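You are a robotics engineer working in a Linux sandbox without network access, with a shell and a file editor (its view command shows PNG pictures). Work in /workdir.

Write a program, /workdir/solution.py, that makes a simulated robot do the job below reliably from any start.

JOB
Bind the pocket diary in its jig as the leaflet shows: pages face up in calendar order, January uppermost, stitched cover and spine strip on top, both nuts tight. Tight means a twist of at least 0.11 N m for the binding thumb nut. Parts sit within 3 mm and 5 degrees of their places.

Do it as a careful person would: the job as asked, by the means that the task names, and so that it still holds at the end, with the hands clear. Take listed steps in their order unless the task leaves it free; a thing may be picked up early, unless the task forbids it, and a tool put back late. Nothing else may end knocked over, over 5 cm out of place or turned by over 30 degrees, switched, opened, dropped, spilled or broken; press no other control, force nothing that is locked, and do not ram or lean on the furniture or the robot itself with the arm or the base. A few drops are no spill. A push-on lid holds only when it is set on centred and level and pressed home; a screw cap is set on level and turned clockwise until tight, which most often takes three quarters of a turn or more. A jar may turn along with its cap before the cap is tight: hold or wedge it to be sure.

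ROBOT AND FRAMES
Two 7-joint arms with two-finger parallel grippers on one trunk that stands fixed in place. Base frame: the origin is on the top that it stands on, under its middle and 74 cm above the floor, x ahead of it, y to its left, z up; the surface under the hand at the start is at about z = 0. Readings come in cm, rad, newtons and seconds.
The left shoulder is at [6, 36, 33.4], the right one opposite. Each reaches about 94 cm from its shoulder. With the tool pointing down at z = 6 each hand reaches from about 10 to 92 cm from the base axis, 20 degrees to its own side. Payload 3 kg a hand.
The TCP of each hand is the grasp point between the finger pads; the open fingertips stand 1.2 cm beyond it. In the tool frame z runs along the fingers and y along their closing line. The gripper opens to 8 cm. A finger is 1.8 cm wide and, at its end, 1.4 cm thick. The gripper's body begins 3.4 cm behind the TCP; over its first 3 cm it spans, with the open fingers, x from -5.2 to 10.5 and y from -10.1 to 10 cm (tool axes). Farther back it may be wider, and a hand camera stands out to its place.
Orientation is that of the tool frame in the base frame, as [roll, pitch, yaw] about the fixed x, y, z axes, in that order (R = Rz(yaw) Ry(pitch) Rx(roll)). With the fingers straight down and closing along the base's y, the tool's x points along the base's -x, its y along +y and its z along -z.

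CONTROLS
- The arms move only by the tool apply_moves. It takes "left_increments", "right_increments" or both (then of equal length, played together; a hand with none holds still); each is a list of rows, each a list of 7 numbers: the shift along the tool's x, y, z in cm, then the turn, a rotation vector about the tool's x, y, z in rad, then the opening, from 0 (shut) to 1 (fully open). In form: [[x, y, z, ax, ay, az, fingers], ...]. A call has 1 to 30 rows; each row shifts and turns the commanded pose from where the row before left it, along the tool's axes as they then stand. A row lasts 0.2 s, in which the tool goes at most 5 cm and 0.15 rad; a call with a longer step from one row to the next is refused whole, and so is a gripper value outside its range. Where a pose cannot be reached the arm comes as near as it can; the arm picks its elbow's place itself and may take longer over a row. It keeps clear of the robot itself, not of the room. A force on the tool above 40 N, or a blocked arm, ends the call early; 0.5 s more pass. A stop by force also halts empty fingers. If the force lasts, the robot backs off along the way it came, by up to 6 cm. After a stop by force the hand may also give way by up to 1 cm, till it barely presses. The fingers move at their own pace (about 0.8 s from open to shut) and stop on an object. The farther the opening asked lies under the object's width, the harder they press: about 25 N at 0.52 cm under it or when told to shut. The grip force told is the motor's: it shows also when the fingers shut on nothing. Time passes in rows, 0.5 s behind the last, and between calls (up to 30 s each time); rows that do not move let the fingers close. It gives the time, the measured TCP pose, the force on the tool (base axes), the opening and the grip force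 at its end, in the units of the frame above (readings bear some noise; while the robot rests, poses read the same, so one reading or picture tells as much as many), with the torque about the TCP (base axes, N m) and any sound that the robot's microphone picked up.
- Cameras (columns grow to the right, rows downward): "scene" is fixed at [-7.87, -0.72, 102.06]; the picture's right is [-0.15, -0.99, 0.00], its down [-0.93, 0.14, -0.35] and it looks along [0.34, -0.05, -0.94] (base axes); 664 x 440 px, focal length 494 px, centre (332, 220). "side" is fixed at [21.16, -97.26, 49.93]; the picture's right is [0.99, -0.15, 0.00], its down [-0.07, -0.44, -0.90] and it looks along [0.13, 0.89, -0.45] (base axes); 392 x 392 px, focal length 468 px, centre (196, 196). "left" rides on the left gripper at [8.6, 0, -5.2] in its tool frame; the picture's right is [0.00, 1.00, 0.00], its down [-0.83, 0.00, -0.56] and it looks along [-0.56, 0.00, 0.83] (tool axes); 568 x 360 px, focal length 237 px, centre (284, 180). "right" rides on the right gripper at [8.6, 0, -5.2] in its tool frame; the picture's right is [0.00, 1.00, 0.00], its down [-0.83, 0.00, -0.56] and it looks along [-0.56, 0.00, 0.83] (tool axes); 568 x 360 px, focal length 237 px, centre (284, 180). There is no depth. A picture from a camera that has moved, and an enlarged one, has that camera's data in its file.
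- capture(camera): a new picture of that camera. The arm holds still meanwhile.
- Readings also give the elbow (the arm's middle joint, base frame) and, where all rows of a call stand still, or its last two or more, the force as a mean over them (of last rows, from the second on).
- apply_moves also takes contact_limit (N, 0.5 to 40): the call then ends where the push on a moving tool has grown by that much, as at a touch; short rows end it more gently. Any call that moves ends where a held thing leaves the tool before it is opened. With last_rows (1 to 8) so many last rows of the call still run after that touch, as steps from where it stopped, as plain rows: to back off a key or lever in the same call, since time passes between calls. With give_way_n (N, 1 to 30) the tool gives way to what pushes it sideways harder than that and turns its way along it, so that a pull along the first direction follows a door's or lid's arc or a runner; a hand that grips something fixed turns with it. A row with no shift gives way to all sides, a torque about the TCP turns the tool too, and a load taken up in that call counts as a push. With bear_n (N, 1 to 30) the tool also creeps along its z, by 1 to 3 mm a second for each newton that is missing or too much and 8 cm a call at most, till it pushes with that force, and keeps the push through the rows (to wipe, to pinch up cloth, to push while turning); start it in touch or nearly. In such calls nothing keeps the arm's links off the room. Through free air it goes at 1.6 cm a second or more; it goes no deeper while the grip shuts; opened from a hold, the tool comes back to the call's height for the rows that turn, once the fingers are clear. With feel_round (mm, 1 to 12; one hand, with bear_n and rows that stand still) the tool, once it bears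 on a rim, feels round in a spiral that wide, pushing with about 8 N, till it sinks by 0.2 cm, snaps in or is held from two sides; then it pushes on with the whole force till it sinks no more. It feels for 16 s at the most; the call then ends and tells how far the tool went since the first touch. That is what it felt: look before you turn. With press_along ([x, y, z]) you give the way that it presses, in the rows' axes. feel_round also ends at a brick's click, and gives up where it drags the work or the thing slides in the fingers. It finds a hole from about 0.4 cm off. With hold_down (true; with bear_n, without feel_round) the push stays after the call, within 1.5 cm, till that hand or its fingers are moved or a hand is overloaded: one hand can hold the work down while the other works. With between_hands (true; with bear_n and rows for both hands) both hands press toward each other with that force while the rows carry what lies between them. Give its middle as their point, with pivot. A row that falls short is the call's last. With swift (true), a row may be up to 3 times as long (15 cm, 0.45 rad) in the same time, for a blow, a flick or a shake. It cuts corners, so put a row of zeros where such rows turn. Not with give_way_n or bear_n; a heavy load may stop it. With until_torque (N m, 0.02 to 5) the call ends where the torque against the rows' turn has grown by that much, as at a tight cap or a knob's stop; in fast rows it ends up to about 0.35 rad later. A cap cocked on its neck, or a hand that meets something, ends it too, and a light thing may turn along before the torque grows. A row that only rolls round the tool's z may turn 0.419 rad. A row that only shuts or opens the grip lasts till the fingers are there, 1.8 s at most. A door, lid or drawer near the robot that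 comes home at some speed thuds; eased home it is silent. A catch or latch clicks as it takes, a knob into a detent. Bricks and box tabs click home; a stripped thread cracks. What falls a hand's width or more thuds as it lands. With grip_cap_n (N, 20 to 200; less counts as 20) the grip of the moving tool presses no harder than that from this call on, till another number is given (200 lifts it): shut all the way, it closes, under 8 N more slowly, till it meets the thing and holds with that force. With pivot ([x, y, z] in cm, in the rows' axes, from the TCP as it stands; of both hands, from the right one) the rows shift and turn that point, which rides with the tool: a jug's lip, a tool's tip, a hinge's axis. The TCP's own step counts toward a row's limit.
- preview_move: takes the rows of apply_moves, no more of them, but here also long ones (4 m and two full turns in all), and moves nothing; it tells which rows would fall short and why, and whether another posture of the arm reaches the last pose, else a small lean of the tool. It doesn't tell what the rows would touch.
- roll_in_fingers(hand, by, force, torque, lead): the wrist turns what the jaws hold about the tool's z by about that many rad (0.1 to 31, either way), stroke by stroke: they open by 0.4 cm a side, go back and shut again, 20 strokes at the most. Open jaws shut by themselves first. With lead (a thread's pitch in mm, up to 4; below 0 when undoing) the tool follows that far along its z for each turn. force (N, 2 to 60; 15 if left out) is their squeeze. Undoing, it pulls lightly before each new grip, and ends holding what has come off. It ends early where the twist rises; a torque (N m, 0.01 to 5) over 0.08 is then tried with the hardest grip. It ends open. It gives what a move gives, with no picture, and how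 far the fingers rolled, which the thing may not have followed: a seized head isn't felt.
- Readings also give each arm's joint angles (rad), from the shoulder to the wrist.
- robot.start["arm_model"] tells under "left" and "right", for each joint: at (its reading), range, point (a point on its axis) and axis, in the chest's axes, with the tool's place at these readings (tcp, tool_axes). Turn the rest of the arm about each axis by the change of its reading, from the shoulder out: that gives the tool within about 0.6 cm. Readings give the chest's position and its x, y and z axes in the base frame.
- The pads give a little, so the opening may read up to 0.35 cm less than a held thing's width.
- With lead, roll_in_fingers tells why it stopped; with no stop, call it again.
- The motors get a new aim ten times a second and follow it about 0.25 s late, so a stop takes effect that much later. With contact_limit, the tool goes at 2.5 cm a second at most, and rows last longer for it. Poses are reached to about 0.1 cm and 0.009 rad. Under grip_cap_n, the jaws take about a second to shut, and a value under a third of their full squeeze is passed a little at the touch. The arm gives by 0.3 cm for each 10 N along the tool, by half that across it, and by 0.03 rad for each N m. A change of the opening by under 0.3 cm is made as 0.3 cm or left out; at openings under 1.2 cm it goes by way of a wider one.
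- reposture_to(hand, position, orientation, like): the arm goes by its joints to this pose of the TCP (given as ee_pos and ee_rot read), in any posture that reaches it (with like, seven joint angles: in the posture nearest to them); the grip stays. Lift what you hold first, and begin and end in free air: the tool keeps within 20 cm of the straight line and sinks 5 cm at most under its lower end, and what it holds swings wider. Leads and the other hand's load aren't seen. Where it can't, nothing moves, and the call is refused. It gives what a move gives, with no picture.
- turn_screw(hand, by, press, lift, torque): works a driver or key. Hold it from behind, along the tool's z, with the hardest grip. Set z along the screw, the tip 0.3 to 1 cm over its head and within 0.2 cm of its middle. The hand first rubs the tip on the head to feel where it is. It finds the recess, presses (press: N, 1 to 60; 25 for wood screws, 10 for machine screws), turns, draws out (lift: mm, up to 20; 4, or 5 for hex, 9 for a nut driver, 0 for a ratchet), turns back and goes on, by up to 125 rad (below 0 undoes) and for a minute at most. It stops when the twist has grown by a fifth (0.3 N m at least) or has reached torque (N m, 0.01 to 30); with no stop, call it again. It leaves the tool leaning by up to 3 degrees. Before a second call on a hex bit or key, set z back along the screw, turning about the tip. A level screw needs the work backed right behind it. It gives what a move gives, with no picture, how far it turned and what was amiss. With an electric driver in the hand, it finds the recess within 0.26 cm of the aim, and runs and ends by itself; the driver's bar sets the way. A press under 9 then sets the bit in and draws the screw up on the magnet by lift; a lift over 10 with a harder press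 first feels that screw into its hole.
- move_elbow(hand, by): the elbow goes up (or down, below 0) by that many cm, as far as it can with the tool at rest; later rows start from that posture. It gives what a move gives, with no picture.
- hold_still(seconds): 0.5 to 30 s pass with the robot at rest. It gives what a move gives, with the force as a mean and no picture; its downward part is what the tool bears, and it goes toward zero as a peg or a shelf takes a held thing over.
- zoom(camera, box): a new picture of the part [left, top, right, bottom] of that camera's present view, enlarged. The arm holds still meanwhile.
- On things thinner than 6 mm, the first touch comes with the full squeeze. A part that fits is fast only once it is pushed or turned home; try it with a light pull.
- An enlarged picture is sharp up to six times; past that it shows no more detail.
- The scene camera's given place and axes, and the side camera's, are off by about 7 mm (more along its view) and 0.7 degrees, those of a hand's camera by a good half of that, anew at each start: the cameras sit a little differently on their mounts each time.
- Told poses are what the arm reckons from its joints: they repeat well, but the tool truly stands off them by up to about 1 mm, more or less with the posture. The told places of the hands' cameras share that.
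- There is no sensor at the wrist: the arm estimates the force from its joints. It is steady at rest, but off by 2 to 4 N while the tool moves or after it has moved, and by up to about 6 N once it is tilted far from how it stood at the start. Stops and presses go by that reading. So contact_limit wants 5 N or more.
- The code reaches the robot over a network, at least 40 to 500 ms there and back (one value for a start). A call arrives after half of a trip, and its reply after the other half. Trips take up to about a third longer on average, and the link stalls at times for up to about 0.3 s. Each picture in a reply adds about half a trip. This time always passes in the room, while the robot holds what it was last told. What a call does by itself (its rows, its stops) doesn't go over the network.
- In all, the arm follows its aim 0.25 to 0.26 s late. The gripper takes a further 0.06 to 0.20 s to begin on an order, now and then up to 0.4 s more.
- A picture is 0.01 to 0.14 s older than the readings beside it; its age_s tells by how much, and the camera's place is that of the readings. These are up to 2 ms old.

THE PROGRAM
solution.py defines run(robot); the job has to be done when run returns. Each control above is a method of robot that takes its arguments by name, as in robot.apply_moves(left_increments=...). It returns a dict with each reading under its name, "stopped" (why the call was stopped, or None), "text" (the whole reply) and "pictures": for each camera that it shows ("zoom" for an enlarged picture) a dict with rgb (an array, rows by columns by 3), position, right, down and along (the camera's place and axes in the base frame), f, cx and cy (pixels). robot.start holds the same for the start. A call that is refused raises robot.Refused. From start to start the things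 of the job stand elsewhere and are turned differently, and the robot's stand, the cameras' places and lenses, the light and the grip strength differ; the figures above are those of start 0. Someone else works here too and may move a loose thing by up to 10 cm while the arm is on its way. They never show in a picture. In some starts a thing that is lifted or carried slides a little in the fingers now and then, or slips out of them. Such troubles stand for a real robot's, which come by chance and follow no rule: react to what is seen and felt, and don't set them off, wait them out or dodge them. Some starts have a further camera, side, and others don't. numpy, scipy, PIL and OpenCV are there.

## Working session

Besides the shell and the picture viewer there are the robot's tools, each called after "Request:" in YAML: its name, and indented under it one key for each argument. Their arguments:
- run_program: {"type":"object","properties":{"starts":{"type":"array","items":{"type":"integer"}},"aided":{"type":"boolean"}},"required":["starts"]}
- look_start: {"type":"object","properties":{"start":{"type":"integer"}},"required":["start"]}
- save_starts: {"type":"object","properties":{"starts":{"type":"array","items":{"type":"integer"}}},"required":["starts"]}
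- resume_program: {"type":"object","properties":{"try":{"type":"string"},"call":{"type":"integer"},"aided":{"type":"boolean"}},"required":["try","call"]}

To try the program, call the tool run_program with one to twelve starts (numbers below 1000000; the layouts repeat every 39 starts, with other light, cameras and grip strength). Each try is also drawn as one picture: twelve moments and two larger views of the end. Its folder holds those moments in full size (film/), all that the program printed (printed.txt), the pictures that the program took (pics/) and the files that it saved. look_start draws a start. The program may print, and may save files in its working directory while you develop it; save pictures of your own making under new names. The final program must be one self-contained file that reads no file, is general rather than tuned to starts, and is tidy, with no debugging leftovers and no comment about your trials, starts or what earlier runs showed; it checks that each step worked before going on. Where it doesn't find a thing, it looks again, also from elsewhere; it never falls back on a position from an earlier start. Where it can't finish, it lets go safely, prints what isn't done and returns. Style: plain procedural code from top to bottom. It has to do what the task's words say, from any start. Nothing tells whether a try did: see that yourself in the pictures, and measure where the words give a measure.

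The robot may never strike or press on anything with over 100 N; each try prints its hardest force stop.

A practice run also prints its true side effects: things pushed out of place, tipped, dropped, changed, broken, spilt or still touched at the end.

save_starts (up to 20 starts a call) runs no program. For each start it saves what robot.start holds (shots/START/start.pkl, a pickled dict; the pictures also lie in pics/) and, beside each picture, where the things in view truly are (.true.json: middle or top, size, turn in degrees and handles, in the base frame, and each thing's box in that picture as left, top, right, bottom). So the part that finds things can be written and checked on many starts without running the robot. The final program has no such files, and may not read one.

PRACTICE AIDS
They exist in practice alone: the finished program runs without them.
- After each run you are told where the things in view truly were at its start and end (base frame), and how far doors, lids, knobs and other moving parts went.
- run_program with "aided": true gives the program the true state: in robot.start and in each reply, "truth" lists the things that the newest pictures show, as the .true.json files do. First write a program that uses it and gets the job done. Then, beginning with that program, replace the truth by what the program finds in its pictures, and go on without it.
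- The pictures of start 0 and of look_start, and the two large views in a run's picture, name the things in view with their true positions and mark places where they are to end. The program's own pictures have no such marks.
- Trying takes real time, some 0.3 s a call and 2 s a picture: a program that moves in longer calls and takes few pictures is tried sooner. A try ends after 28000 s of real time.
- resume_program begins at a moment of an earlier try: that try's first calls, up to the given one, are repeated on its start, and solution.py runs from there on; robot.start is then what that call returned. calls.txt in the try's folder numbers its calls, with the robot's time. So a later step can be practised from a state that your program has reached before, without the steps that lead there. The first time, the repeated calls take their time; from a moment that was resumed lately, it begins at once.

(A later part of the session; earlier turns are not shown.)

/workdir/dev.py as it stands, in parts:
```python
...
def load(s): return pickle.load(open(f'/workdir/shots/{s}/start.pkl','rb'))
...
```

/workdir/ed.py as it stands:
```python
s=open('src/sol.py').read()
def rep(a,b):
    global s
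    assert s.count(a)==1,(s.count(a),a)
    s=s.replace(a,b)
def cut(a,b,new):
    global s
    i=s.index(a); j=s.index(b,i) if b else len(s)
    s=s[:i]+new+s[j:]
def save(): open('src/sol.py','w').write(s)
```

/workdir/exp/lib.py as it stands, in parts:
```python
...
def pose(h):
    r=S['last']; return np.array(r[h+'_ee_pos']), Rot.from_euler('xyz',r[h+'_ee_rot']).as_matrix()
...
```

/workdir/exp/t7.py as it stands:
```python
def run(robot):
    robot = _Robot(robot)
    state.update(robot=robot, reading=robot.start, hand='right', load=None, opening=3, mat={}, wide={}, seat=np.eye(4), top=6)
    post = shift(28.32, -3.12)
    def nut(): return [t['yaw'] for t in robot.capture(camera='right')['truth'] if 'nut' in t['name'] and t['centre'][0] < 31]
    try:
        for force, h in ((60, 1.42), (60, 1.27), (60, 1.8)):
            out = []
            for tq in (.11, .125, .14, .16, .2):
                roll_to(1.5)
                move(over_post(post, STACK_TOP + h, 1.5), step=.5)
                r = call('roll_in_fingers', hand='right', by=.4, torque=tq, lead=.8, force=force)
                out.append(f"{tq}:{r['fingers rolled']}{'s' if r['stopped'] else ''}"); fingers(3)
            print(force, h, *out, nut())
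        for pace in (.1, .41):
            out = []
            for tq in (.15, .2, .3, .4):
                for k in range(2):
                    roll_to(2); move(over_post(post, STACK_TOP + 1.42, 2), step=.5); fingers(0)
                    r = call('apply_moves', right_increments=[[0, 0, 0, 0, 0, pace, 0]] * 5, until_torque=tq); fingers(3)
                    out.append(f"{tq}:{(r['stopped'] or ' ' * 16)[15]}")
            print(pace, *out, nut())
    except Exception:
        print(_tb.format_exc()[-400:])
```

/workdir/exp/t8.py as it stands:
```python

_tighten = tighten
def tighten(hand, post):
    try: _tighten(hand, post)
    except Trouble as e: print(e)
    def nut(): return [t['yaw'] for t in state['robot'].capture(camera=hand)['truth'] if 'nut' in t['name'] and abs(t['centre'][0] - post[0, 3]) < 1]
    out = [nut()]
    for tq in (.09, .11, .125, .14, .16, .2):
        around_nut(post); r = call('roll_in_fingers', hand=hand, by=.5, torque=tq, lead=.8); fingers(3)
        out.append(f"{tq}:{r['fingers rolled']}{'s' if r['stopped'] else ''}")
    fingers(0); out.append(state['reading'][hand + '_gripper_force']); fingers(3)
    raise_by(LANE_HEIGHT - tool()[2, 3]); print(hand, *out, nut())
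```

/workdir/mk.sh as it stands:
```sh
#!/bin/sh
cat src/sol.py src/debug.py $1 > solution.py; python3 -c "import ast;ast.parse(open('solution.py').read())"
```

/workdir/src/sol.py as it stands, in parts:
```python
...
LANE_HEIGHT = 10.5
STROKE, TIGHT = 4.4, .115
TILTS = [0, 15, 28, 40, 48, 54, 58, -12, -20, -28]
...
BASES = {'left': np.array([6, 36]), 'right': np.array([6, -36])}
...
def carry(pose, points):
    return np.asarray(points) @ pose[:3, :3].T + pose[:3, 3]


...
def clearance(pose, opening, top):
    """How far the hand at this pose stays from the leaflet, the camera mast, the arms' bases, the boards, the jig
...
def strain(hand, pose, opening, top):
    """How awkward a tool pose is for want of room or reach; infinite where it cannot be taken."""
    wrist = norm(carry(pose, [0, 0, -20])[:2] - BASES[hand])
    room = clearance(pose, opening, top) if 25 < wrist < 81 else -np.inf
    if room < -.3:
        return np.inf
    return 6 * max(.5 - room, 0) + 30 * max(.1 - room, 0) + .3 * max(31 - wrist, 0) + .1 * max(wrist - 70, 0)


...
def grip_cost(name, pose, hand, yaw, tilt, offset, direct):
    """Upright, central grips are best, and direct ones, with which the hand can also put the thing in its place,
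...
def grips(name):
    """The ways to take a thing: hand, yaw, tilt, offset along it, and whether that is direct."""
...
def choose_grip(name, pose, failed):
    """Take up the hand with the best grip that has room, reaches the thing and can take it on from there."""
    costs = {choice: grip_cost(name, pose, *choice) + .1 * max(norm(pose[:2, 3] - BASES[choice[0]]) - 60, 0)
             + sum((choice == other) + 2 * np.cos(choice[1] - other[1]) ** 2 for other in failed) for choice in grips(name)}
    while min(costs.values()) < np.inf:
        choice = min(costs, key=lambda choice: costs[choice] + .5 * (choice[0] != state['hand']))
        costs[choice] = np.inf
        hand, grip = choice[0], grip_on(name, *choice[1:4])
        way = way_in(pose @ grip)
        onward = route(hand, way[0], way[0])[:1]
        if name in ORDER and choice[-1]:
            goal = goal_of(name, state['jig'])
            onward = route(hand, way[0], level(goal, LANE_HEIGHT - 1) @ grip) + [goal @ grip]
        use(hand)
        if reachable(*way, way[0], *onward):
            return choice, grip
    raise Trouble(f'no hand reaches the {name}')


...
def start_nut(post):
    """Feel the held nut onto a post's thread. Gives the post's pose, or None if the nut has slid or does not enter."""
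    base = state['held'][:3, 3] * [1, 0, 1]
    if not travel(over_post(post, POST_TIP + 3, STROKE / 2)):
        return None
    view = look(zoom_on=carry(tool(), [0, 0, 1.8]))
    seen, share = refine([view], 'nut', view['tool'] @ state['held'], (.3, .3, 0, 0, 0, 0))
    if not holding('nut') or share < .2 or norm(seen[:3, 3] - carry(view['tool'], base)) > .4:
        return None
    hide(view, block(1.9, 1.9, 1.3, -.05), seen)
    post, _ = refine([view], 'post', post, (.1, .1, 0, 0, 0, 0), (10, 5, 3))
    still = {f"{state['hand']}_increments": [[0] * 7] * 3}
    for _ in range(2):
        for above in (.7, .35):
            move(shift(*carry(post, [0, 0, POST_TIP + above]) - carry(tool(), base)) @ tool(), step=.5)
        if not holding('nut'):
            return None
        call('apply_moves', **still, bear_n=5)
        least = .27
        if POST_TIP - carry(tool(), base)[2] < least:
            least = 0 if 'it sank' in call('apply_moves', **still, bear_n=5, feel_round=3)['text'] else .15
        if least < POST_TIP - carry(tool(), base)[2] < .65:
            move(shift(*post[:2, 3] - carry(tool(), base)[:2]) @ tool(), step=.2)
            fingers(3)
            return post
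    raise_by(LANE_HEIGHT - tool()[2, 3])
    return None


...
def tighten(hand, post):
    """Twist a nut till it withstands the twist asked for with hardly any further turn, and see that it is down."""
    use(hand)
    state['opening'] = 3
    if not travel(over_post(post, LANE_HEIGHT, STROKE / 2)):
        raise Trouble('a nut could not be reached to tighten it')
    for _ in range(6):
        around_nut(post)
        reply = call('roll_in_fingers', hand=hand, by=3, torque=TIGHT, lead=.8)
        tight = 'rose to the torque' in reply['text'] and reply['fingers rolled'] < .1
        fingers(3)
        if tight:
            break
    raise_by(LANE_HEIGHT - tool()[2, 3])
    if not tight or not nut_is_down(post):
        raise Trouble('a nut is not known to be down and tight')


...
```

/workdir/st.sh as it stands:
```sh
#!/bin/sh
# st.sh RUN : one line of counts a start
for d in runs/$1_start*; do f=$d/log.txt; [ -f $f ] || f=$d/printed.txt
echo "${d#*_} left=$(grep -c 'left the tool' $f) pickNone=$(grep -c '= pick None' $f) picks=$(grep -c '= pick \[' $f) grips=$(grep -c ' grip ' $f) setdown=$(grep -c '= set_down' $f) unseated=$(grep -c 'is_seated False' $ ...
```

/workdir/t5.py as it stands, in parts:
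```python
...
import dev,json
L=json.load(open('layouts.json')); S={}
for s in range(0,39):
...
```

Request:
resume_program:
  try: "035_start35"
  call: 465
  aided: true

```text
start 35: the program ran to its end; ended at 1047 s after 145 calls; force stops 0; side effects: none; picture: runs/042_start35/film.png
truly, at the start (base frame, cm): back cover middle [29.1, 6.7, 4.1], turned -90.0 degrees; purple page block middle [22.9, -28.6, 2.2], turned -89.0 degrees; orange page block middle [15.3, 15.8, 2.2], turned -90.0 degrees; blue page block middle [36.5, -19.3, 2.2], turned -89.0 degrees; yellow page block middle [15.3, 6.8, 2.2], turned -90.0 degrees; green page block middle [36.7, -28.2, 2.2], turned -89.0 degrees; pink page block middle [29.1, 15.8, 2.2], turned -90.0 degrees; stitched front cover middle [22.7, -19.6, 2.2], turned -89.0 degrees; spine strip middle [44.5, -40.3, 1.8], turned -84.0 degrees; binding thumb nut middle [33.2, -48.3, 0.6], turned 108.0 degrees; binding thumb nut middle [36.7, -43.3, 1.2], turned -18.0 degrees; leaflet middle [58.7, 5.3, 13.3], turned -92.0 degrees; strip rest middle [39.5, -40.8, 0.8], turned -84.0 degrees; cotton reel middle [67.6, -55.0, 2.8], turned -90.0 degrees; cotton reel middle [62.6, -62.0, 2.8], turned -90.0 degrees; gathering board middle [29.7, -24.0, 1.0], turned -89.0 degrees
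truly, at the end (base frame, cm): back cover middle [31.6, -5.0, 4.7], turned -90.0 degrees; purple page block middle [31.6, -4.9, 3.1], turned -90.0 degrees; orange page block middle [31.6, -4.9, 3.5], turned -90.0 degrees; blue page block middle [31.6, -4.9, 3.9], turned -90.0 degrees; yellow page block middle [31.6, -5.0, 4.3], turned -90.0 degrees; green page block middle [31.6, -5.0, 4.7], turned -90.0 degrees; pink page block middle [31.6, -4.9, 5.1], turned -91.0 degrees; stitched front cover middle [31.6, -5.0, 5.4], turned -91.0 degrees; spine strip middle [31.6, -3.1, 5.8], turned -91.0 degrees; binding thumb nut middle [28.3, -3.1, 6.6], turned -45.0 degrees; binding thumb nut middle [34.9, -3.1, 6.6], turned 167.0 degrees; gathering board middle [22.2, 11.2, 1.0], turned -90.0 degrees; gathering board middle [29.7, -24.0, 1.0], turned -89.0 degrees; leaflet middle [58.7, 5.3, 13.3], turned -92.0 degrees; strip rest middle [39.5, -40.9, 0.8], turned -84.0 degrees
60 1.42 0.11:0.035s 0.125:0.017s 0.14:0.035s 0.16:0.035s 0.2:0.157s [-43.0]
60 1.27 0.11:0.035s 0.125:0.017s 0.14:0.017s 0.16:0.017s 0.2:0.157s [-44.0]
60 1.8 0.11:0.035s 0.125:0.017s 0.14:0.017s 0.16:0.157s 0.2:0.401 [-46.0]
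0.1 0.15:3 0.15:2 0.2:3 0.2:3 0.3:3 0.3:3 0.4:  0.4:  [-46.0]
0.41 0.15:2 0.15:2 0.2:2 0.2:2 0.3:2 0.3:4 0.4:  0.4:  [-45.0]
```

```bash
cd /workdir && grep -h -E "bear |first touch" runs/041_start*/log.txt | sed 's/ q .*//; s/apply_moves//; s/  */ /g; s/the [a-z]* tool went since the first touch//; s/stopped in row//' | cut -c1-110 | awk '/!/{print "      " substr($0,1,75); next}{print}' | head -36; grep -h -i -E "sound|crack|thud" runs/04*/log.txt runs/035*/log.txt | cut -c1-160 | head; grep -h -B1 "out of reach" runs/041_start8/log.txt | sed 's/  */ /g' | cut -c1-270
```

```text
450s c293 bear 0.05 [34.92, -3.22, 8.16] [-0.3, -0.8, -0.2]
      452s c294 !  3 (right hand): it sank and bears a : [0.06, 0.04, 0.0] [34.97
452s c294 bear 0.44 [34.97, -3.15, 7.77] [-1.7, -0.4, 0.7]
621s c387 bear -0.12 [28.25, -3.07, 8.32] [-1.2, -1.3, 0.8]
      622s c388 !  3 (right hand): it sank and bears a : [0.09, -0.04, -0.02] [28
622s c388 bear 0.42 [28.34, -3.1, 7.78] [-1.4, 0.1, 2.0]
478s c323 bear 0.36 [35.04, -23.06, 7.9] [-0.5, 0.1, -0.6]
693s c443 bear -0.11 [28.4, -23.1, 8.27] [0.2, 0.1, 1.5]
      694s c444 !  3 (left hand): it sank and bears ag : [0.07, -0.06, -0.02] [28
694s c444 bear 0.37 [28.51, -23.14, 7.79] [-0.2, 0.8, 1.6]
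452s c293 bear -0.01 [34.93, -3.02, 8.25] [1.8, -0.3, 0.1]
      453s c294 !  3 (left hand): it sank and bears ag : [0.09, 0.0, -0.02] [35.0
453s c294 bear 0.35 [35.04, -3.06, 7.89] [-1.4, -0.1, 2.1]
594s c366 bear -0.23 [28.44, -3.05, 8.47] [2.1, -0.8, 2.9]
      596s c367 !  3 (left hand): it sank and bears ag : [-0.06, 0.02, -0.02] [28
596s c367 bear 0.44 [28.35, -3.04, 7.8] [3.1, -0.2, 2.8]
514s c285 bear -0.19 [35.03, 6.96, 8.44] [-2.6, -0.6, 3.4]
      516s c286 !  3 (left hand): it sank and bears ag : [0.11, 0.23, 0.04] [35.0
516s c286 bear 0.32 [35.07, 7.18, 7.93] [-1.8, -1.3, 1.2]
723s c378 bear -0.14 [28.3, 6.93, 8.34] [-1.9, 1.6, 0.7]
      725s c379 !  3 (left hand): it sank and bears ag : [0.05, 0.16, 0.01] [28.3
725s c379 bear 0.34 [28.33, 7.11, 7.86] [-2.4, -0.1, 0.8]
431s c299 bear -0.09 [34.98, 6.87, 8.32] [1.3, 1.9, 1.5]
      432s c300 !  3 (left hand): it sank and bears ag : [0.12, 0.28, 0.06] [35.1
432s c300 bear 0.09 [35.13, 7.17, 8.14] [0.4, 0.8, 2.0]
567s c371 bear -0.18 [28.34, 6.88, 8.42] [2.2, 2.3, 2.1]
      568s c372 !  3 (left hand): it sank and bears ag : [0.07, 0.06, 0.0] [28.4,
568s c372 bear 0.4 [28.4, 6.96, 7.84] [0.0, 0.7, 1.5]
484s c288 bear 0.36 [34.91, 6.88, 7.87] [-0.2, 1.7, 1.0]
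628s c360 bear 0.01 [28.25, 6.95, 8.17] [-0.4, 0.1, 0.8]
      629s c361 !  3 (right hand): it sank and bears a : [0.02, -0.06, -0.02] [28
629s c361 bear 0.4 [28.3, 6.88, 7.78] [-0.2, -0.3, 1.6]
552s c360 share 1.00
552s c361 ! apply_moves left hand out of reach, approached as far as the arm can: row 2 (row 2: the arm would meet the robot's body; short by 1.5 cm and 0.0 rad) [23.69, -33.63, 5.92] F [0.3, 1.4, 2.0] w 2.97 q [0.909, 0.979, 0.539, 1.424, -0.569, 0.902, 0.803]
--
560s c364 = close_on True
560s c365 ! apply_moves left hand out of reach, approached as far as the arm can: row 1 (row 1: the arm would meet the robot's body; short by 0.5 cm and 0.0 rad) [23.79, -33.65, 1.91] F [1.7, 1.3, 0.7] w 1.69 q [1.222, 0.967, 0.126, 1.419, -0.154, 0.764, 0.59]
561s c366 ! apply_moves left hand out of reach, approached as far as the arm can: row 1 (row 1: the arm would meet the robot's body; short by 3.4 cm and 0.0 rad) [23.81, -33.66, 2.15] F [1.7, 0.3, 0.1] w 1.69 q [1.222, 0.962, 0.126, 1.421, -0.154, 0.766, 0.59]
```

```bash
cd /workdir && python3 - <<'E'
import json,numpy as np
L=json.load(open('layouts.json'))
print(sorted({(round(v['jig'][0][0]),round(v['jig'][0][1]/5)*5) for v in L.values()}))
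exec(open('ed.py').read())
rep("""    wrist = norm(carry(pose, [0, 0, -20])[:2] - BASES[hand])
    room = clearance(pose, opening, top) if 25 < wrist < 81 else -np.inf
    if room < -.3:
        return np.inf
    return 6 * max(.5 - room, 0) + 30 * max(.1 - room, 0) + .3 * max(31 - wrist, 0) + .1 * max(wrist - 70, 0)
""","""    own, other = (norm(carry(pose, [0, 0, -20])[:2] - BASES[hand] * [1, side]) for side in (1, -1))
    room = clearance(pose, opening, top) if 25 < own < 81 else -np.inf
    if room < -.3:
        return np.inf
    return np.maximum([.5 - room, .1 - room, 31 - own, own - 70, 23 - other], 0) @ [6, 30, .3, .1, .6]
""")
rep("[[0] * 7] * 3}","[[0] * 7] * 12}")
rep("by=3, torque=TIGHT, lead=.8)","by=3, force=60, torque=TIGHT, lead=.8)")
rep("STROKE, TIGHT = 4.4, .115","STROKE, TIGHT = 4.4, .125")
rep("""    costs = {choice: grip_cost(name, pose, *choice) + .1 * max(norm(pose[:2, 3] - BASES[choice[0]]) - 60, 0)
             + sum((choice == other) + 2 * np.cos(choice[1] - other[1]) ** 2 for other in failed) for choice in grips(name)}
""","""    costs = {choice: grip_cost(name, pose, *choice) for choice in grips(name)}
    for choice, other in product(costs, failed):
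        costs[choice] += (choice == other) + 2 * np.cos(choice[1] - other[1]) ** 2
""")
save()
E
sed -i 's/(.09, .11, .125, .14, .16, .2)/(.14, .17, .2, .25)/; s/lead=.8)/lead=.8, force=60)/' exp/t8.py; ./mk.sh exp/t8.py
```

```text
[(26, 0), (27, 0), (28, 0), (29, -5), (30, -5), (30, 0), (30, 5), (31, -25), (31, -15), (31, -5), (31, 0), (31, 5), (32, -25), (32, -5), (32, 0), (32, 5), (32, 10), (32, 15), (33, -25)]
```

Request:
run_program:
  starts: [41,8,10,12,15,16,18,20,22,24]
  aided: true

```text
start 41: the program ran to its end; ended at 1088 s after 532 calls; force stops 0; side effects: none; picture: runs/043_start41/film.png
truly, at the start (base frame, cm): back cover middle [34.9, 12.9, 4.1], turned -67.0 degrees; purple page block middle [27.0, -27.1, 2.2], turned -94.0 degrees; orange page block middle [18.7, 15.9, 2.2], turned -67.0 degrees; blue page block middle [41.5, -19.1, 2.2], turned -94.0 degrees; yellow page block middle [22.2, 7.6, 2.2], turned -67.0 degrees; green page block middle [40.8, -28.1, 2.2], turned -94.0 degrees; pink page block middle [31.5, 21.2, 2.2], turned -67.0 degrees; stitched front cover middle [27.7, -18.1, 2.2], turned -94.0 degrees; spine strip middle [43.7, -41.2, 1.8], turned -81.0 degrees; binding thumb nut middle [6.2, -12.9, 0.6], turned 52.0 degrees; binding thumb nut middle [21.8, -36.8, 0.6], turned 53.0 degrees; leaflet middle [64.7, -14.1, 13.3], turned -89.0 degrees; gathering board middle [34.2, -23.1, 1.0], turned -94.0 degrees; strip rest middle [38.8, -42.0, 0.8], turned -81.0 degrees; cotton reel middle [67.6, -55.0, 2.8], turned -90.0 degrees; cotton reel middle [62.6, -62.0, 2.8], turned -90.0 degrees
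truly, at the end (base frame, cm): back cover middle [31.6, -5.0, 4.7], turned -91.0 degrees; purple page block middle [31.6, -5.0, 3.1], turned -90.0 degrees; orange page block middle [31.6, -5.0, 3.5], turned -90.0 degrees; blue page block middle [31.6, -5.0, 3.9], turned -91.0 degrees; yellow page block middle [31.6, -5.0, 4.3], turned -91.0 degrees; green page block middle [31.7, -5.0, 4.7], turned -90.0 degrees; pink page block middle [31.6, -5.0, 5.1], turned -90.0 degrees; stitched front cover middle [31.6, -5.0, 5.4], turned -91.0 degrees; spine strip middle [31.6, -3.1, 5.8], turned -91.0 degrees; binding thumb nut middle [28.3, -3.1, 6.6], turned 70.0 degrees; binding thumb nut middle [34.9, -3.1, 6.6], turned 52.0 degrees
a nut is not known to be down and tight
left [71.0] 0.14:0.297s 0.17:0.297s 0.2:0.506 0.25:0.506 20.8 [70.0]
a nut is not known to be down and tight
left [54.0] 0.14:0.192s 0.17:0.506 0.2:0.506 0.25:0.506 21.1 [52.0]
The diary is bound and both nuts are tight.

start 8: the program ran to its end; ended at 951 s after 564 calls; force stops 0; side effects: none; picture: runs/043_start8/film.png
truly, at the start (base frame, cm): back cover middle [39.0, 23.4, 4.1], turned -76.0 degrees; purple page block middle [16.4, -14.9, 2.2], turned -94.0 degrees; orange page block middle [23.4, 28.8, 2.2], turned -76.0 degrees; blue page block middle [30.8, -6.9, 2.2], turned -94.0 degrees; yellow page block middle [25.6, 20.1, 2.2], turned -76.0 degrees; green page block middle [30.2, -15.8, 2.2], turned -94.0 degrees; pink page block middle [36.8, 32.2, 2.2], turned -76.0 degrees; stitched front cover middle [17.0, -6.0, 2.2], turned -94.0 degrees; spine strip middle [31.8, -27.3, 1.8], turned -88.0 degrees; binding thumb nut middle [28.8, -37.3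, 0.6], turned 132.0 degrees; binding thumb nut middle [23.7, -33.6, 0.6], turned 136.0 degrees; leaflet middle [60.3, 14.1, 13.3], turned -90.0 degrees; gathering board middle [31.2, 26.1, 1.0], turned -76.0 degrees; strip rest middle [26.8, -27.5, 0.8], turned -88.0 degrees; cotton reel middle [67.6, -45.0, 2.8], turned -90.0 degrees; gathering board middle [23.6, -10.9, 1.0], turned -94.0 degrees
truly, at the end (base frame, cm): back cover middle [31.6, 5.0, 4.7], turned -89.0 degrees; purple page block middle [31.6, 5.0, 3.1], turned -89.0 degrees; orange page block middle [31.6, 5.1, 3.5], turned -90.0 degrees; blue page block middle [31.6, 5.1, 3.9], turned -90.0 degrees; yellow page block middle [31.6, 5.1, 4.3], turned -90.0 degrees; green page block middle [31.5, 5.1, 4.7], turned -90.0 degrees; pink page block middle [31.5, 5.1, 5.1], turned -90.0 degrees; stitched front cover middle [31.5, 5.0, 5.4], turned -90.0 degrees; spine strip middle [31.6, 6.9, 5.8], turned -90.0 degrees; binding thumb nut middle [28.3, 6.9, 6.6], turned -49.0 degrees; binding thumb nut middle [34.9, 6.9, 6.6], turned -65.0 degrees
right [-48.0] 0.14:0.035s 0.17:0.035s 0.2:0.035s 0.25:0.035s 43.4 [-49.0]
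right [-66.0] 0.14:0.035s 0.17:0.035s 0.2:0.035s 0.25:0.192s 43.6 [-65.0]
The diary is bound and both nuts are tight.

start 10: the program ran to its end; ended at 907 s after 519 calls; force stops 0; side effects: none; picture: runs/043_start10/film.png
truly, at the start (base frame, cm): back cover middle [35.2, 13.8, 4.1], turned -82.0 degrees; purple page block middle [24.7, -28.0, 2.2], turned -91.0 degrees; orange page block middle [20.3, 20.8, 2.2], turned -82.0 degrees; blue page block middle [38.7, -19.3, 2.2], turned -91.0 degrees; yellow page block middle [21.5, 11.9, 2.2], turned -82.0 degrees; green page block middle [38.5, -28.3, 2.2], turned -91.0 degrees; pink page block middle [33.9, 22.7, 2.2], turned -82.0 degrees; stitched front cover middle [24.9, -19.1, 2.2], turned -91.0 degrees; spine strip middle [42.7, -39.1, 1.8], turned -97.0 degrees; binding thumb nut middle [22.3, -35.5, 0.6], turned -120.0 degrees; binding thumb nut middle [12.9, -1.6, 0.6], turned -108.0 degrees; leaflet middle [61.9, -7.5, 13.3], turned -96.0 degrees; gathering board middle [31.7, -23.7, 1.0], turned -91.0 degrees; strip rest middle [37.8, -38.5, 0.8], turned -97.0 degrees; gathering board middle [27.7, 17.2, 1.0], turned -82.0 degrees
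truly, at the end (base frame, cm): back cover middle [31.6, -5.0, 4.7], turned -90.0 degrees; purple page block middle [31.6, -5.0, 3.1], turned -90.0 degrees; orange page block middle [31.6, -4.9, 3.5], turned -90.0 degrees; blue page block middle [31.6, -5.0, 3.9], turned -90.0 degrees; yellow page block middle [31.6, -5.0, 4.3], turned -90.0 degrees; green page block middle [31.6, -5.0, 4.7], turned -90.0 degrees; pink page block middle [31.6, -5.0, 5.1], turned -90.0 degrees; stitched front cover middle [31.6, -5.0, 5.4], turned -90.0 degrees; spine strip middle [31.6, -3.1, 5.8], turned -90.0 degrees; binding thumb nut middle [34.9, -3.1, 6.6], turned -157.0 degrees; binding thumb nut middle [28.3, -3.1, 6.6], turned -130.0 degrees
left [-130.0] 0.14:0.157s 0.17:0.035s 0.2:0.297s 0.25:0.297s 40.8 [-130.0]
left [-156.0] 0.14:0.035s 0.17:0.035s 0.2:0.297s 0.25:0.297s 41.1 [-157.0]
The diary is bound and both nuts are tight.

start 12: the program ran to its end; ended at 893 s after 516 calls; force stops 0; side effects: none; picture: runs/043_start12/film.png
truly, at the start (base frame, cm): back cover middle [39.5, 20.1, 4.1], turned -94.0 degrees; purple page block middle [29.6, -18.3, 2.2], turned -81.0 degrees; orange page block middle [26.5, 30.2, 2.2], turned -94.0 degrees; blue page block middle [41.8, -7.2, 2.2], turned -81.0 degrees; yellow page block middle [25.8, 21.2, 2.2], turned -94.0 degrees; green page block middle [43.3, -16.1, 2.2], turned -81.0 degrees; pink page block middle [40.2, 29.1, 2.2], turned -94.0 degrees; stitched front cover middle [28.2, -9.5, 2.2], turned -81.0 degrees; spine strip middle [36.6, -28.0, 1.8], turned -90.0 degrees; binding thumb nut middle [37.3, -36.6, 0.6], turned -30.0 degrees; binding thumb nut middle [16.6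, -24.8, 0.6], turned -51.0 degrees; leaflet middle [62.7, 4.1, 13.3], turned -89.0 degrees; gathering board middle [35.7, -12.8, 1.0], turned -81.0 degrees; gathering board middle [33.0, 25.1, 1.0], turned -94.0 degrees; strip rest middle [31.6, -28.0, 0.8], turned -90.0 degrees
truly, at the end (base frame, cm): back cover middle [31.6, 5.0, 4.7], turned -90.0 degrees; purple page block middle [31.6, 5.1, 3.1], turned -90.0 degrees; orange page block middle [31.7, 5.0, 3.5], turned -89.0 degrees; blue page block middle [31.6, 5.0, 3.9], turned -89.0 degrees; yellow page block middle [31.6, 5.0, 4.3], turned -89.0 degrees; green page block middle [31.6, 5.1, 4.7], turned -90.0 degrees; pink page block middle [31.6, 5.0, 5.1], turned -90.0 degrees; stitched front cover middle [31.6, 5.0, 5.4], turned -90.0 degrees; spine strip middle [31.6, 6.9, 5.8], turned -90.0 degrees; binding thumb nut middle [28.3, 6.9, 6.6], turned 136.0 degrees; binding thumb nut middle [34.9, 6.9, 6.6], turned -81.0 degrees
right [136.0] 0.14:0.0s 0.17:0.035s 0.2:0.035s 0.25:0.349s 40.7 [136.0]
left [-82.0] 0.14:0.035s 0.17:0.035s 0.2:0.035s 0.25:0.192s 40.5 [-81.0]
The diary is bound and both nuts are tight.

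start 15: the program ran to its end; ended at 1007 s after 534 calls; force stops 0; side effects: none; picture: runs/043_start15/film.png
truly, at the start (base frame, cm): back cover middle [37.5, 20.9, 4.1], turned -83.0 degrees; purple page block middle [18.9, -18.4, 2.2], turned -84.0 degrees; orange page block middle [22.7, 28.2, 2.2], turned -83.0 degrees; blue page block middle [31.6, -7.9, 2.2], turned -84.0 degrees; yellow page block middle [23.8, 19.3, 2.2], turned -83.0 degrees; green page block middle [32.6, -16.9, 2.2], turned -84.0 degrees; pink page block middle [36.4, 29.8, 2.2], turned -83.0 degrees; stitched front cover middle [17.9, -9.5, 2.2], turned -84.0 degrees; spine strip middle [34.7, -28.8, 1.8], turned -94.0 degrees; binding thumb nut middle [40.3, -35.2, 0.6], turned -166.0 degrees; binding thumb nut middle [20.3, 2.0, 0.6], turned 10.0 degrees; leaflet middle [62.1, -5.2, 13.3], turned -99.0 degrees; gathering board middle [25.3, -13.2, 1.0], turned -84.0 degrees; gathering board middle [30.1, 24.5, 1.0], turned -83.0 degrees
truly, at the end (base frame, cm): back cover middle [31.6, 5.0, 4.7], turned -90.0 degrees; purple page block middle [31.6, 5.0, 3.1], turned -90.0 degrees; orange page block middle [31.6, 5.1, 3.5], turned -90.0 degrees; blue page block middle [31.6, 5.0, 3.9], turned -90.0 degrees; yellow page block middle [31.6, 5.1, 4.3], turned -90.0 degrees; green page block middle [31.6, 5.1, 4.7], turned -90.0 degrees; pink page block middle [31.6, 5.0, 5.1], turned -90.0 degrees; stitched front cover middle [31.6, 5.0, 5.4], turned -90.0 degrees; spine strip middle [31.6, 6.8, 5.8], turned -90.0 degrees; binding thumb nut middle [28.3, 6.9, 6.6], turned 16.0 degrees; binding thumb nut middle [34.9, 6.9, 6.6], turned -3.0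 degrees
right [17.0] 0.14:0.035s 0.17:0.332s 0.2:0.035s 0.25:0.297s 33.2 [16.0]
left [-2.0] 0.14:0.035s 0.17:0.035s 0.2:0.035s 0.25:0.297s 33.6 [-3.0]
The diary is bound and both nuts are tight.

start 16: the program ran to its end; ended at 958 s after 547 calls; force stops 0; side effects: none; picture: runs/043_start16/film.png
truly, at the start (base frame, cm): back cover middle [37.9, 24.6, 4.1], turned -118.0 degrees; purple page block middle [13.6, -9.1, 2.2], turned -103.0 degrees; orange page block middle [29.9, 39.1, 2.2], turned -118.0 degrees; blue page block middle [29.1, -3.5, 2.2], turned -103.0 degrees; yellow page block middle [25.8, 31.1, 2.2], turned -118.0 degrees; green page block middle [27.0, -12.2, 2.2], turned -103.0 degrees; pink page block middle [42.2, 32.6, 2.2], turned -118.0 degrees; stitched front cover middle [15.6, -0.4, 2.2], turned -103.0 degrees; spine strip middle [35.9, -22.5, 1.8], turned -89.0 degrees; binding thumb nut middle [41.1, -5.1, 0.6], turned 12.0 degrees; binding thumb nut middle [26.8, -30.3, 0.6], turned -137.0 degrees; leaflet middle [61.6, 2.3, 13.3], turned -88.0 degrees; gathering board middle [33.9, 31.8, 1.0], turned -118.0 degrees; gathering board middle [21.3, -6.3, 1.0], turned -103.0 degrees; strip rest middle [30.9, -22.6, 0.8], turned -89.0 degrees
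truly, at the end (base frame, cm): back cover middle [31.6, 10.0, 4.7], turned -91.0 degrees; purple page block middle [31.6, 10.0, 3.1], turned -90.0 degrees; orange page block middle [31.6, 10.0, 3.5], turned -90.0 degrees; blue page block middle [31.6, 10.0, 3.9], turned -90.0 degrees; yellow page block middle [31.6, 10.0, 4.3], turned -90.0 degrees; green page block middle [31.6, 10.0, 4.7], turned -90.0 degrees; pink page block middle [31.6, 10.0, 5.1], turned -90.0 degrees; stitched front cover middle [31.6, 10.0, 5.4], turned -90.0 degrees; spine strip middle [31.6, 11.9, 5.8], turned -90.0 degrees; binding thumb nut middle [28.3, 11.9, 6.6], turned -13.0 degrees; binding thumb nut middle [34.9, 11.9, 6.6], turned -152.0 degrees
left [-12.0] 0.14:0.035s 0.17:0.035s 0.2:0.035s 0.25:0.035s 41.4 [-13.0]
left [-150.0] 0.14:0.035s 0.17:0.035s 0.2:0.017s 0.25:0.506 41.8 [-152.0]
The diary is bound and both nuts are tight.

start 18: the program ran to its end; ended at 972 s after 529 calls; force stops 0; side effects: none; picture: runs/043_start18/film.png
truly, at the start (base frame, cm): back cover middle [36.7, 22.5, 4.1], turned -88.0 degrees; purple page block middle [25.1, -10.8, 2.2], turned -90.0 degrees; orange page block middle [22.5, 30.9, 2.2], turned -88.0 degrees; blue page block middle [39.0, -1.9, 2.2], turned -90.0 degrees; yellow page block middle [22.9, 21.9, 2.2], turned -88.0 degrees; green page block middle [38.9, -10.9, 2.2], turned -90.0 degrees; pink page block middle [36.3, 31.5, 2.2], turned -88.0 degrees; stitched front cover middle [25.2, -1.9, 2.2], turned -90.0 degrees; spine strip middle [28.9, -22.3, 1.8], turned -92.0 degrees; binding thumb nut middle [15.7, 13.6, 0.6], turned -107.0 degrees; binding thumb nut middle [20.1, -28.3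, 0.6], turned -20.0 degrees; leaflet middle [61.8, 21.0, 13.3], turned -85.0 degrees; gathering board middle [29.6, 26.7, 1.0], turned -88.0 degrees; gathering board middle [32.0, -6.4, 1.0], turned -90.0 degrees
truly, at the end (base frame, cm): back cover middle [31.6, 10.0, 4.7], turned -91.0 degrees; purple page block middle [31.6, 10.0, 3.1], turned -91.0 degrees; orange page block middle [31.6, 10.1, 3.5], turned -91.0 degrees; blue page block middle [31.6, 10.1, 3.9], turned -91.0 degrees; yellow page block middle [31.5, 10.1, 4.3], turned -91.0 degrees; green page block middle [31.6, 10.1, 4.7], turned -91.0 degrees; pink page block middle [31.5, 10.1, 5.1], turned -91.0 degrees; stitched front cover middle [31.5, 10.0, 5.4], turned -91.0 degrees; spine strip middle [31.6, 11.9, 5.8], turned -91.0 degrees; binding thumb nut middle [28.3, 11.9, 6.6], turned 71.0 degrees; binding thumb nut middle [34.9, 11.9, 6.6], turned -26.0 degrees
right [73.0] 0.14:0.035s 0.17:0.052s 0.2:0.506 0.25:0.506 32.0 [72.0]
left [-23.0] 0.14:0.349s 0.17:0.297s 0.2:0.297s 0.25:0.506 31.8 [-26.0]
The diary is bound and both nuts are tight.

start 20: the program ran to its end; ended at 975 s after 487 calls; force stops 0; side effects: none; picture: runs/043_start20/film.png
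truly, at the start (base frame, cm): back cover middle [39.7, 19.2, 4.1], turned -82.0 degrees; purple page block middle [20.5, -14.7, 2.2], turned -105.0 degrees; orange page block middle [24.8, 26.2, 2.2], turned -82.0 degrees; blue page block middle [36.1, -9.5, 2.2], turned -105.0 degrees; yellow page block middle [26.0, 17.3, 2.2], turned -82.0 degrees; green page block middle [33.8, -18.2, 2.2], turned -105.0 degrees; pink page block middle [38.4, 28.1, 2.2], turned -82.0 degrees; stitched front cover middle [22.8, -6.0, 2.2], turned -105.0 degrees; spine strip middle [36.6, -28.0, 1.8], turned -90.0 degrees; binding thumb nut middle [47.0, -32.7, 0.6], turned -107.0 degrees; binding thumb nut middle [6.2, -22.6, 0.6], turned 12.0 degrees; leaflet middle [62.9, 16.5, 13.3], turned -82.0 degrees; gathering board middle [32.2, 22.6, 1.0], turned -82.0 degrees; strip rest middle [31.6, -28.0, 0.8], turned -90.0 degrees; gathering board middle [28.3, -12.1, 1.0], turned -105.0 degrees; cotton reel middle [67.6, -45.0, 2.8], turned -90.0 degrees
truly, at the end (base frame, cm): back cover middle [31.6, 5.0, 4.7], turned -90.0 degrees; purple page block middle [31.6, 5.0, 3.1], turned -89.0 degrees; orange page block middle [31.6, 5.0, 3.5], turned -89.0 degrees; blue page block middle [31.6, 5.1, 3.9], turned -90.0 degrees; yellow page block middle [31.6, 5.1, 4.3], turned -90.0 degrees; green page block middle [31.6, 5.0, 4.7], turned -90.0 degrees; pink page block middle [31.6, 5.0, 5.1], turned -90.0 degrees; stitched front cover middle [31.6, 5.0, 5.4], turned -90.0 degrees; spine strip middle [31.6, 6.9, 5.8], turned -90.0 degrees; binding thumb nut middle [28.3, 6.9, 6.6], turned 64.0 degrees; binding thumb nut middle [34.9, 6.9, 6.6], turned -16.0 degrees
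right [64.0] 0.14:0.035s 0.17:0.035s 0.2:0.035s 0.25:0.035s 42.2 [64.0]
left [-16.0] 0.14:0.035s 0.17:0.035s 0.2:0.035s 0.25:0.035s 42.9 [-16.0]
The diary is bound and both nuts are tight.

start 22: the program ran to its end; ended at 868 s after 496 calls; force stops 0; side effects: none; picture: runs/043_start22/film.png
truly, at the start (base frame, cm): back cover middle [29.9, 9.8, 4.1], turned -84.0 degrees; purple page block middle [21.3, -27.3, 2.2], turned -88.0 degrees; orange page block middle [15.2, 17.3, 2.2], turned -84.0 degrees; blue page block middle [34.7, -17.8, 2.2], turned -88.0 degrees; yellow page block middle [16.1, 8.4, 2.2], turned -84.0 degrees; green page block middle [35.1, -26.8, 2.2], turned -88.0 degrees; pink page block middle [28.9, 18.8, 2.2], turned -84.0 degrees; stitched front cover middle [21.0, -18.4, 2.2], turned -88.0 degrees; spine strip middle [36.6, -38.0, 1.8], turned -90.0 degrees; binding thumb nut middle [38.2, -44.2, 0.6], turned 78.0 degrees; binding thumb nut middle [21.1, -50.5, 0.6], turned -42.0 degrees; leaflet middle [64.6, 1.2, 13.3], turned -91.0 degrees; strip rest middle [31.6, -38.0, 0.8], turned -90.0 degrees; gathering board middle [28.0, -22.6, 1.0], turned -88.0 degrees; cotton reel middle [67.6, -55.0, 2.8], turned -90.0 degrees; cotton reel middle [62.6, -62.0, 2.8], turned -90.0 degrees
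truly, at the end (base frame, cm): back cover middle [31.6, -5.0, 4.7], turned -90.0 degrees; purple page block middle [31.7, -5.0, 3.1], turned -90.0 degrees; orange page block middle [31.7, -5.0, 3.5], turned -90.0 degrees; blue page block middle [31.7, -5.0, 3.9], turned -90.0 degrees; yellow page block middle [31.7, -5.0, 4.3], turned -90.0 degrees; green page block middle [31.7, -5.0, 4.7], turned -90.0 degrees; pink page block middle [31.7, -5.0, 5.1], turned -90.0 degrees; stitched front cover middle [31.7, -5.1, 5.4], turned -90.0 degrees; spine strip middle [31.7, -3.2, 5.8], turned -90.0 degrees; binding thumb nut middle [34.9, -3.1, 6.6], turned -126.0 degrees; binding thumb nut middle [28.3, -3.1, 6.6], turned 117.0 degrees
right [117.0] 0.14:0.035s 0.17:0.017s 0.2:0.035s 0.25:0.035s 38.7 [117.0]
right [-125.0] 0.14:0.017s 0.17:0.035s 0.2:0.035s 0.25:0.035s 39.7 [-126.0]
The diary is bound and both nuts are tight.

start 24: the program ran to its end; ended at 1039 s after 478 calls; force stops 0; side effects: none; picture: runs/043_start24/film.png
truly, at the start (base frame, cm): back cover middle [41.3, 14.3, 4.1], turned -100.0 degrees; purple page block middle [25.2, -23.6, 2.2], turned -82.0 degrees; orange page block middle [29.4, 25.7, 2.2], turned -100.0 degrees; blue page block middle [37.6, -12.8, 2.2], turned -82.0 degrees; yellow page block middle [27.8, 16.9, 2.2], turned -100.0 degrees; green page block middle [38.8, -21.7, 2.2], turned -82.0 degrees; pink page block middle [43.0, 23.2, 2.2], turned -100.0 degrees; stitched front cover middle [23.9, -14.8, 2.2], turned -82.0 degrees; spine strip middle [36.6, -33.0, 1.8], turned -90.0 degrees; binding thumb nut middle [13.2, -18.1, 0.6], turned 24.0 degrees; binding thumb nut middle [36.6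, -43.0, 0.6], turned 170.0 degrees; leaflet middle [63.3, 1.2, 13.3], turned -90.0 degrees; cotton reel middle [67.6, -50.0, 2.8], turned -90.0 degrees; gathering board middle [35.3, 20.0, 1.0], turned -100.0 degrees; cotton reel middle [62.6, -57.0, 2.8], turned -90.0 degrees; gathering board middle [31.4, -18.3, 1.0], turned -82.0 degrees
truly, at the end (base frame, cm): back cover middle [31.6, 0.0, 4.7], turned -90.0 degrees; purple page block middle [31.6, 0.0, 3.1], turned -89.0 degrees; orange page block middle [31.6, 0.0, 3.5], turned -89.0 degrees; blue page block middle [31.7, 0.0, 3.9], turned -89.0 degrees; yellow page block middle [31.6, 0.0, 4.3], turned -89.0 degrees; green page block middle [31.7, 0.0, 4.7], turned -89.0 degrees; pink page block middle [31.6, 0.0, 5.1], turned -90.0 degrees; stitched front cover middle [31.6, 0.0, 5.4], turned -90.0 degrees; spine strip middle [31.6, 1.9, 5.8], turned -90.0 degrees; binding thumb nut middle [28.3, 1.9, 6.6], turned -27.0 degrees; binding thumb nut middle [34.9, 1.9, 6.6], turned -27.0 degrees
left [-27.0] 0.14:0.017s 0.17:0.035s 0.2:0.035s 0.25:0.035s 39.1 [-27.0]
right [-26.0] 0.14:0.035s 0.17:0.035s 0.2:0.017s 0.25:0.035s 39.2 [-27.0]
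The diary is bound and both nuts are tight.
```

```bash
cd /workdir && ./st.sh 043; ls; wc -l src/sol.py
```

```text
start10 left=0 pickNone=0 picks=13 grips=13 setdown=2 unseated=0 missed=0 nostart=0 gone=0 rif=11 spiral=0 reach=0 surveys=2 | The diary is bound and both nuts are tight.
start12 left=0 pickNone=0 picks=12 grips=12 setdown=1 unseated=0 missed=0 nostart=0 gone=0 rif=11 spiral=0 reach=0 surveys=2 | The diary is bound and both nuts are tight.
start15 left=0 pickNone=0 picks=11 grips=11 setdown=0 unseated=0 missed=0 nostart=0 gone=0 rif=11 spiral=0 reach=0 surveys=2 | The diary is bound and both nuts are tight.
start16 left=0 pickNone=0 picks=11 grips=11 setdown=0 unseated=0 missed=0 nostart=0 gone=0 rif=11 spiral=0 reach=0 surveys=2 | The diary is bound and both nuts are tight.
start18 left=0 pickNone=0 picks=12 grips=12 setdown=1 unseated=0 missed=0 nostart=0 gone=0 rif=11 spiral=0 reach=0 surveys=2 | The diary is bound and both nuts are tight.
start20 left=0 pickNone=0 picks=12 grips=12 setdown=1 unseated=0 missed=0 nostart=0 gone=0 rif=11 spiral=1 reach=0 surveys=2 | The diary is bound and both nuts are tight.
start22 left=0 pickNone=0 picks=12 grips=12 setdown=1 unseated=0 missed=0 nostart=0 gone=0 rif=11 spiral=0 reach=0 surveys=2 | The diary is bound and both nuts are tight.
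start24 left=0 pickNone=0 picks=11 grips=11 setdown=0 unseated=0 missed=0 nostart=0 gone=0 rif=11 spiral=0 reach=0 surveys=2 | The diary is bound and both nuts are tight.
start41 left=0 pickNone=0 picks=12 grips=13 setdown=1 unseated=0 missed=0 nostart=0 gone=0 rif=21 spiral=1 reach=0 surveys=2 | The diary is bound and both nuts are tight.
start8 left=0 pickNone=0 picks=14 grips=17 setdown=2 unseated=0 missed=0 nostart=1 gone=0 rif=11 spiral=0 reach=0 surveys=3 | The diary is bound and both nuts are tight.
CL0.npy
CR0.npy
dev.py
ed.py
edit1.py
edit2.py
edit3.py
edit4.py
edit5.py
exp
g1.py
g2.py
g3.py
g4.py
g5.py
grid.py
layouts.json
lg.sh
mL0.npy
mk.sh
mont.py
pics
runs
rv.py
shots
solution.py
src
st.sh
start0
stats1.py
t0.py
t1.py
t10.py
t11.py
t12.py
t13.py
t14.py
t15.py
t16.py
t17.py
t2.py
t3.py
t4.py
t5.py
t6.py
t7.py
t8.py
t9.py
vdev.py
view
1004 src/sol.py
```

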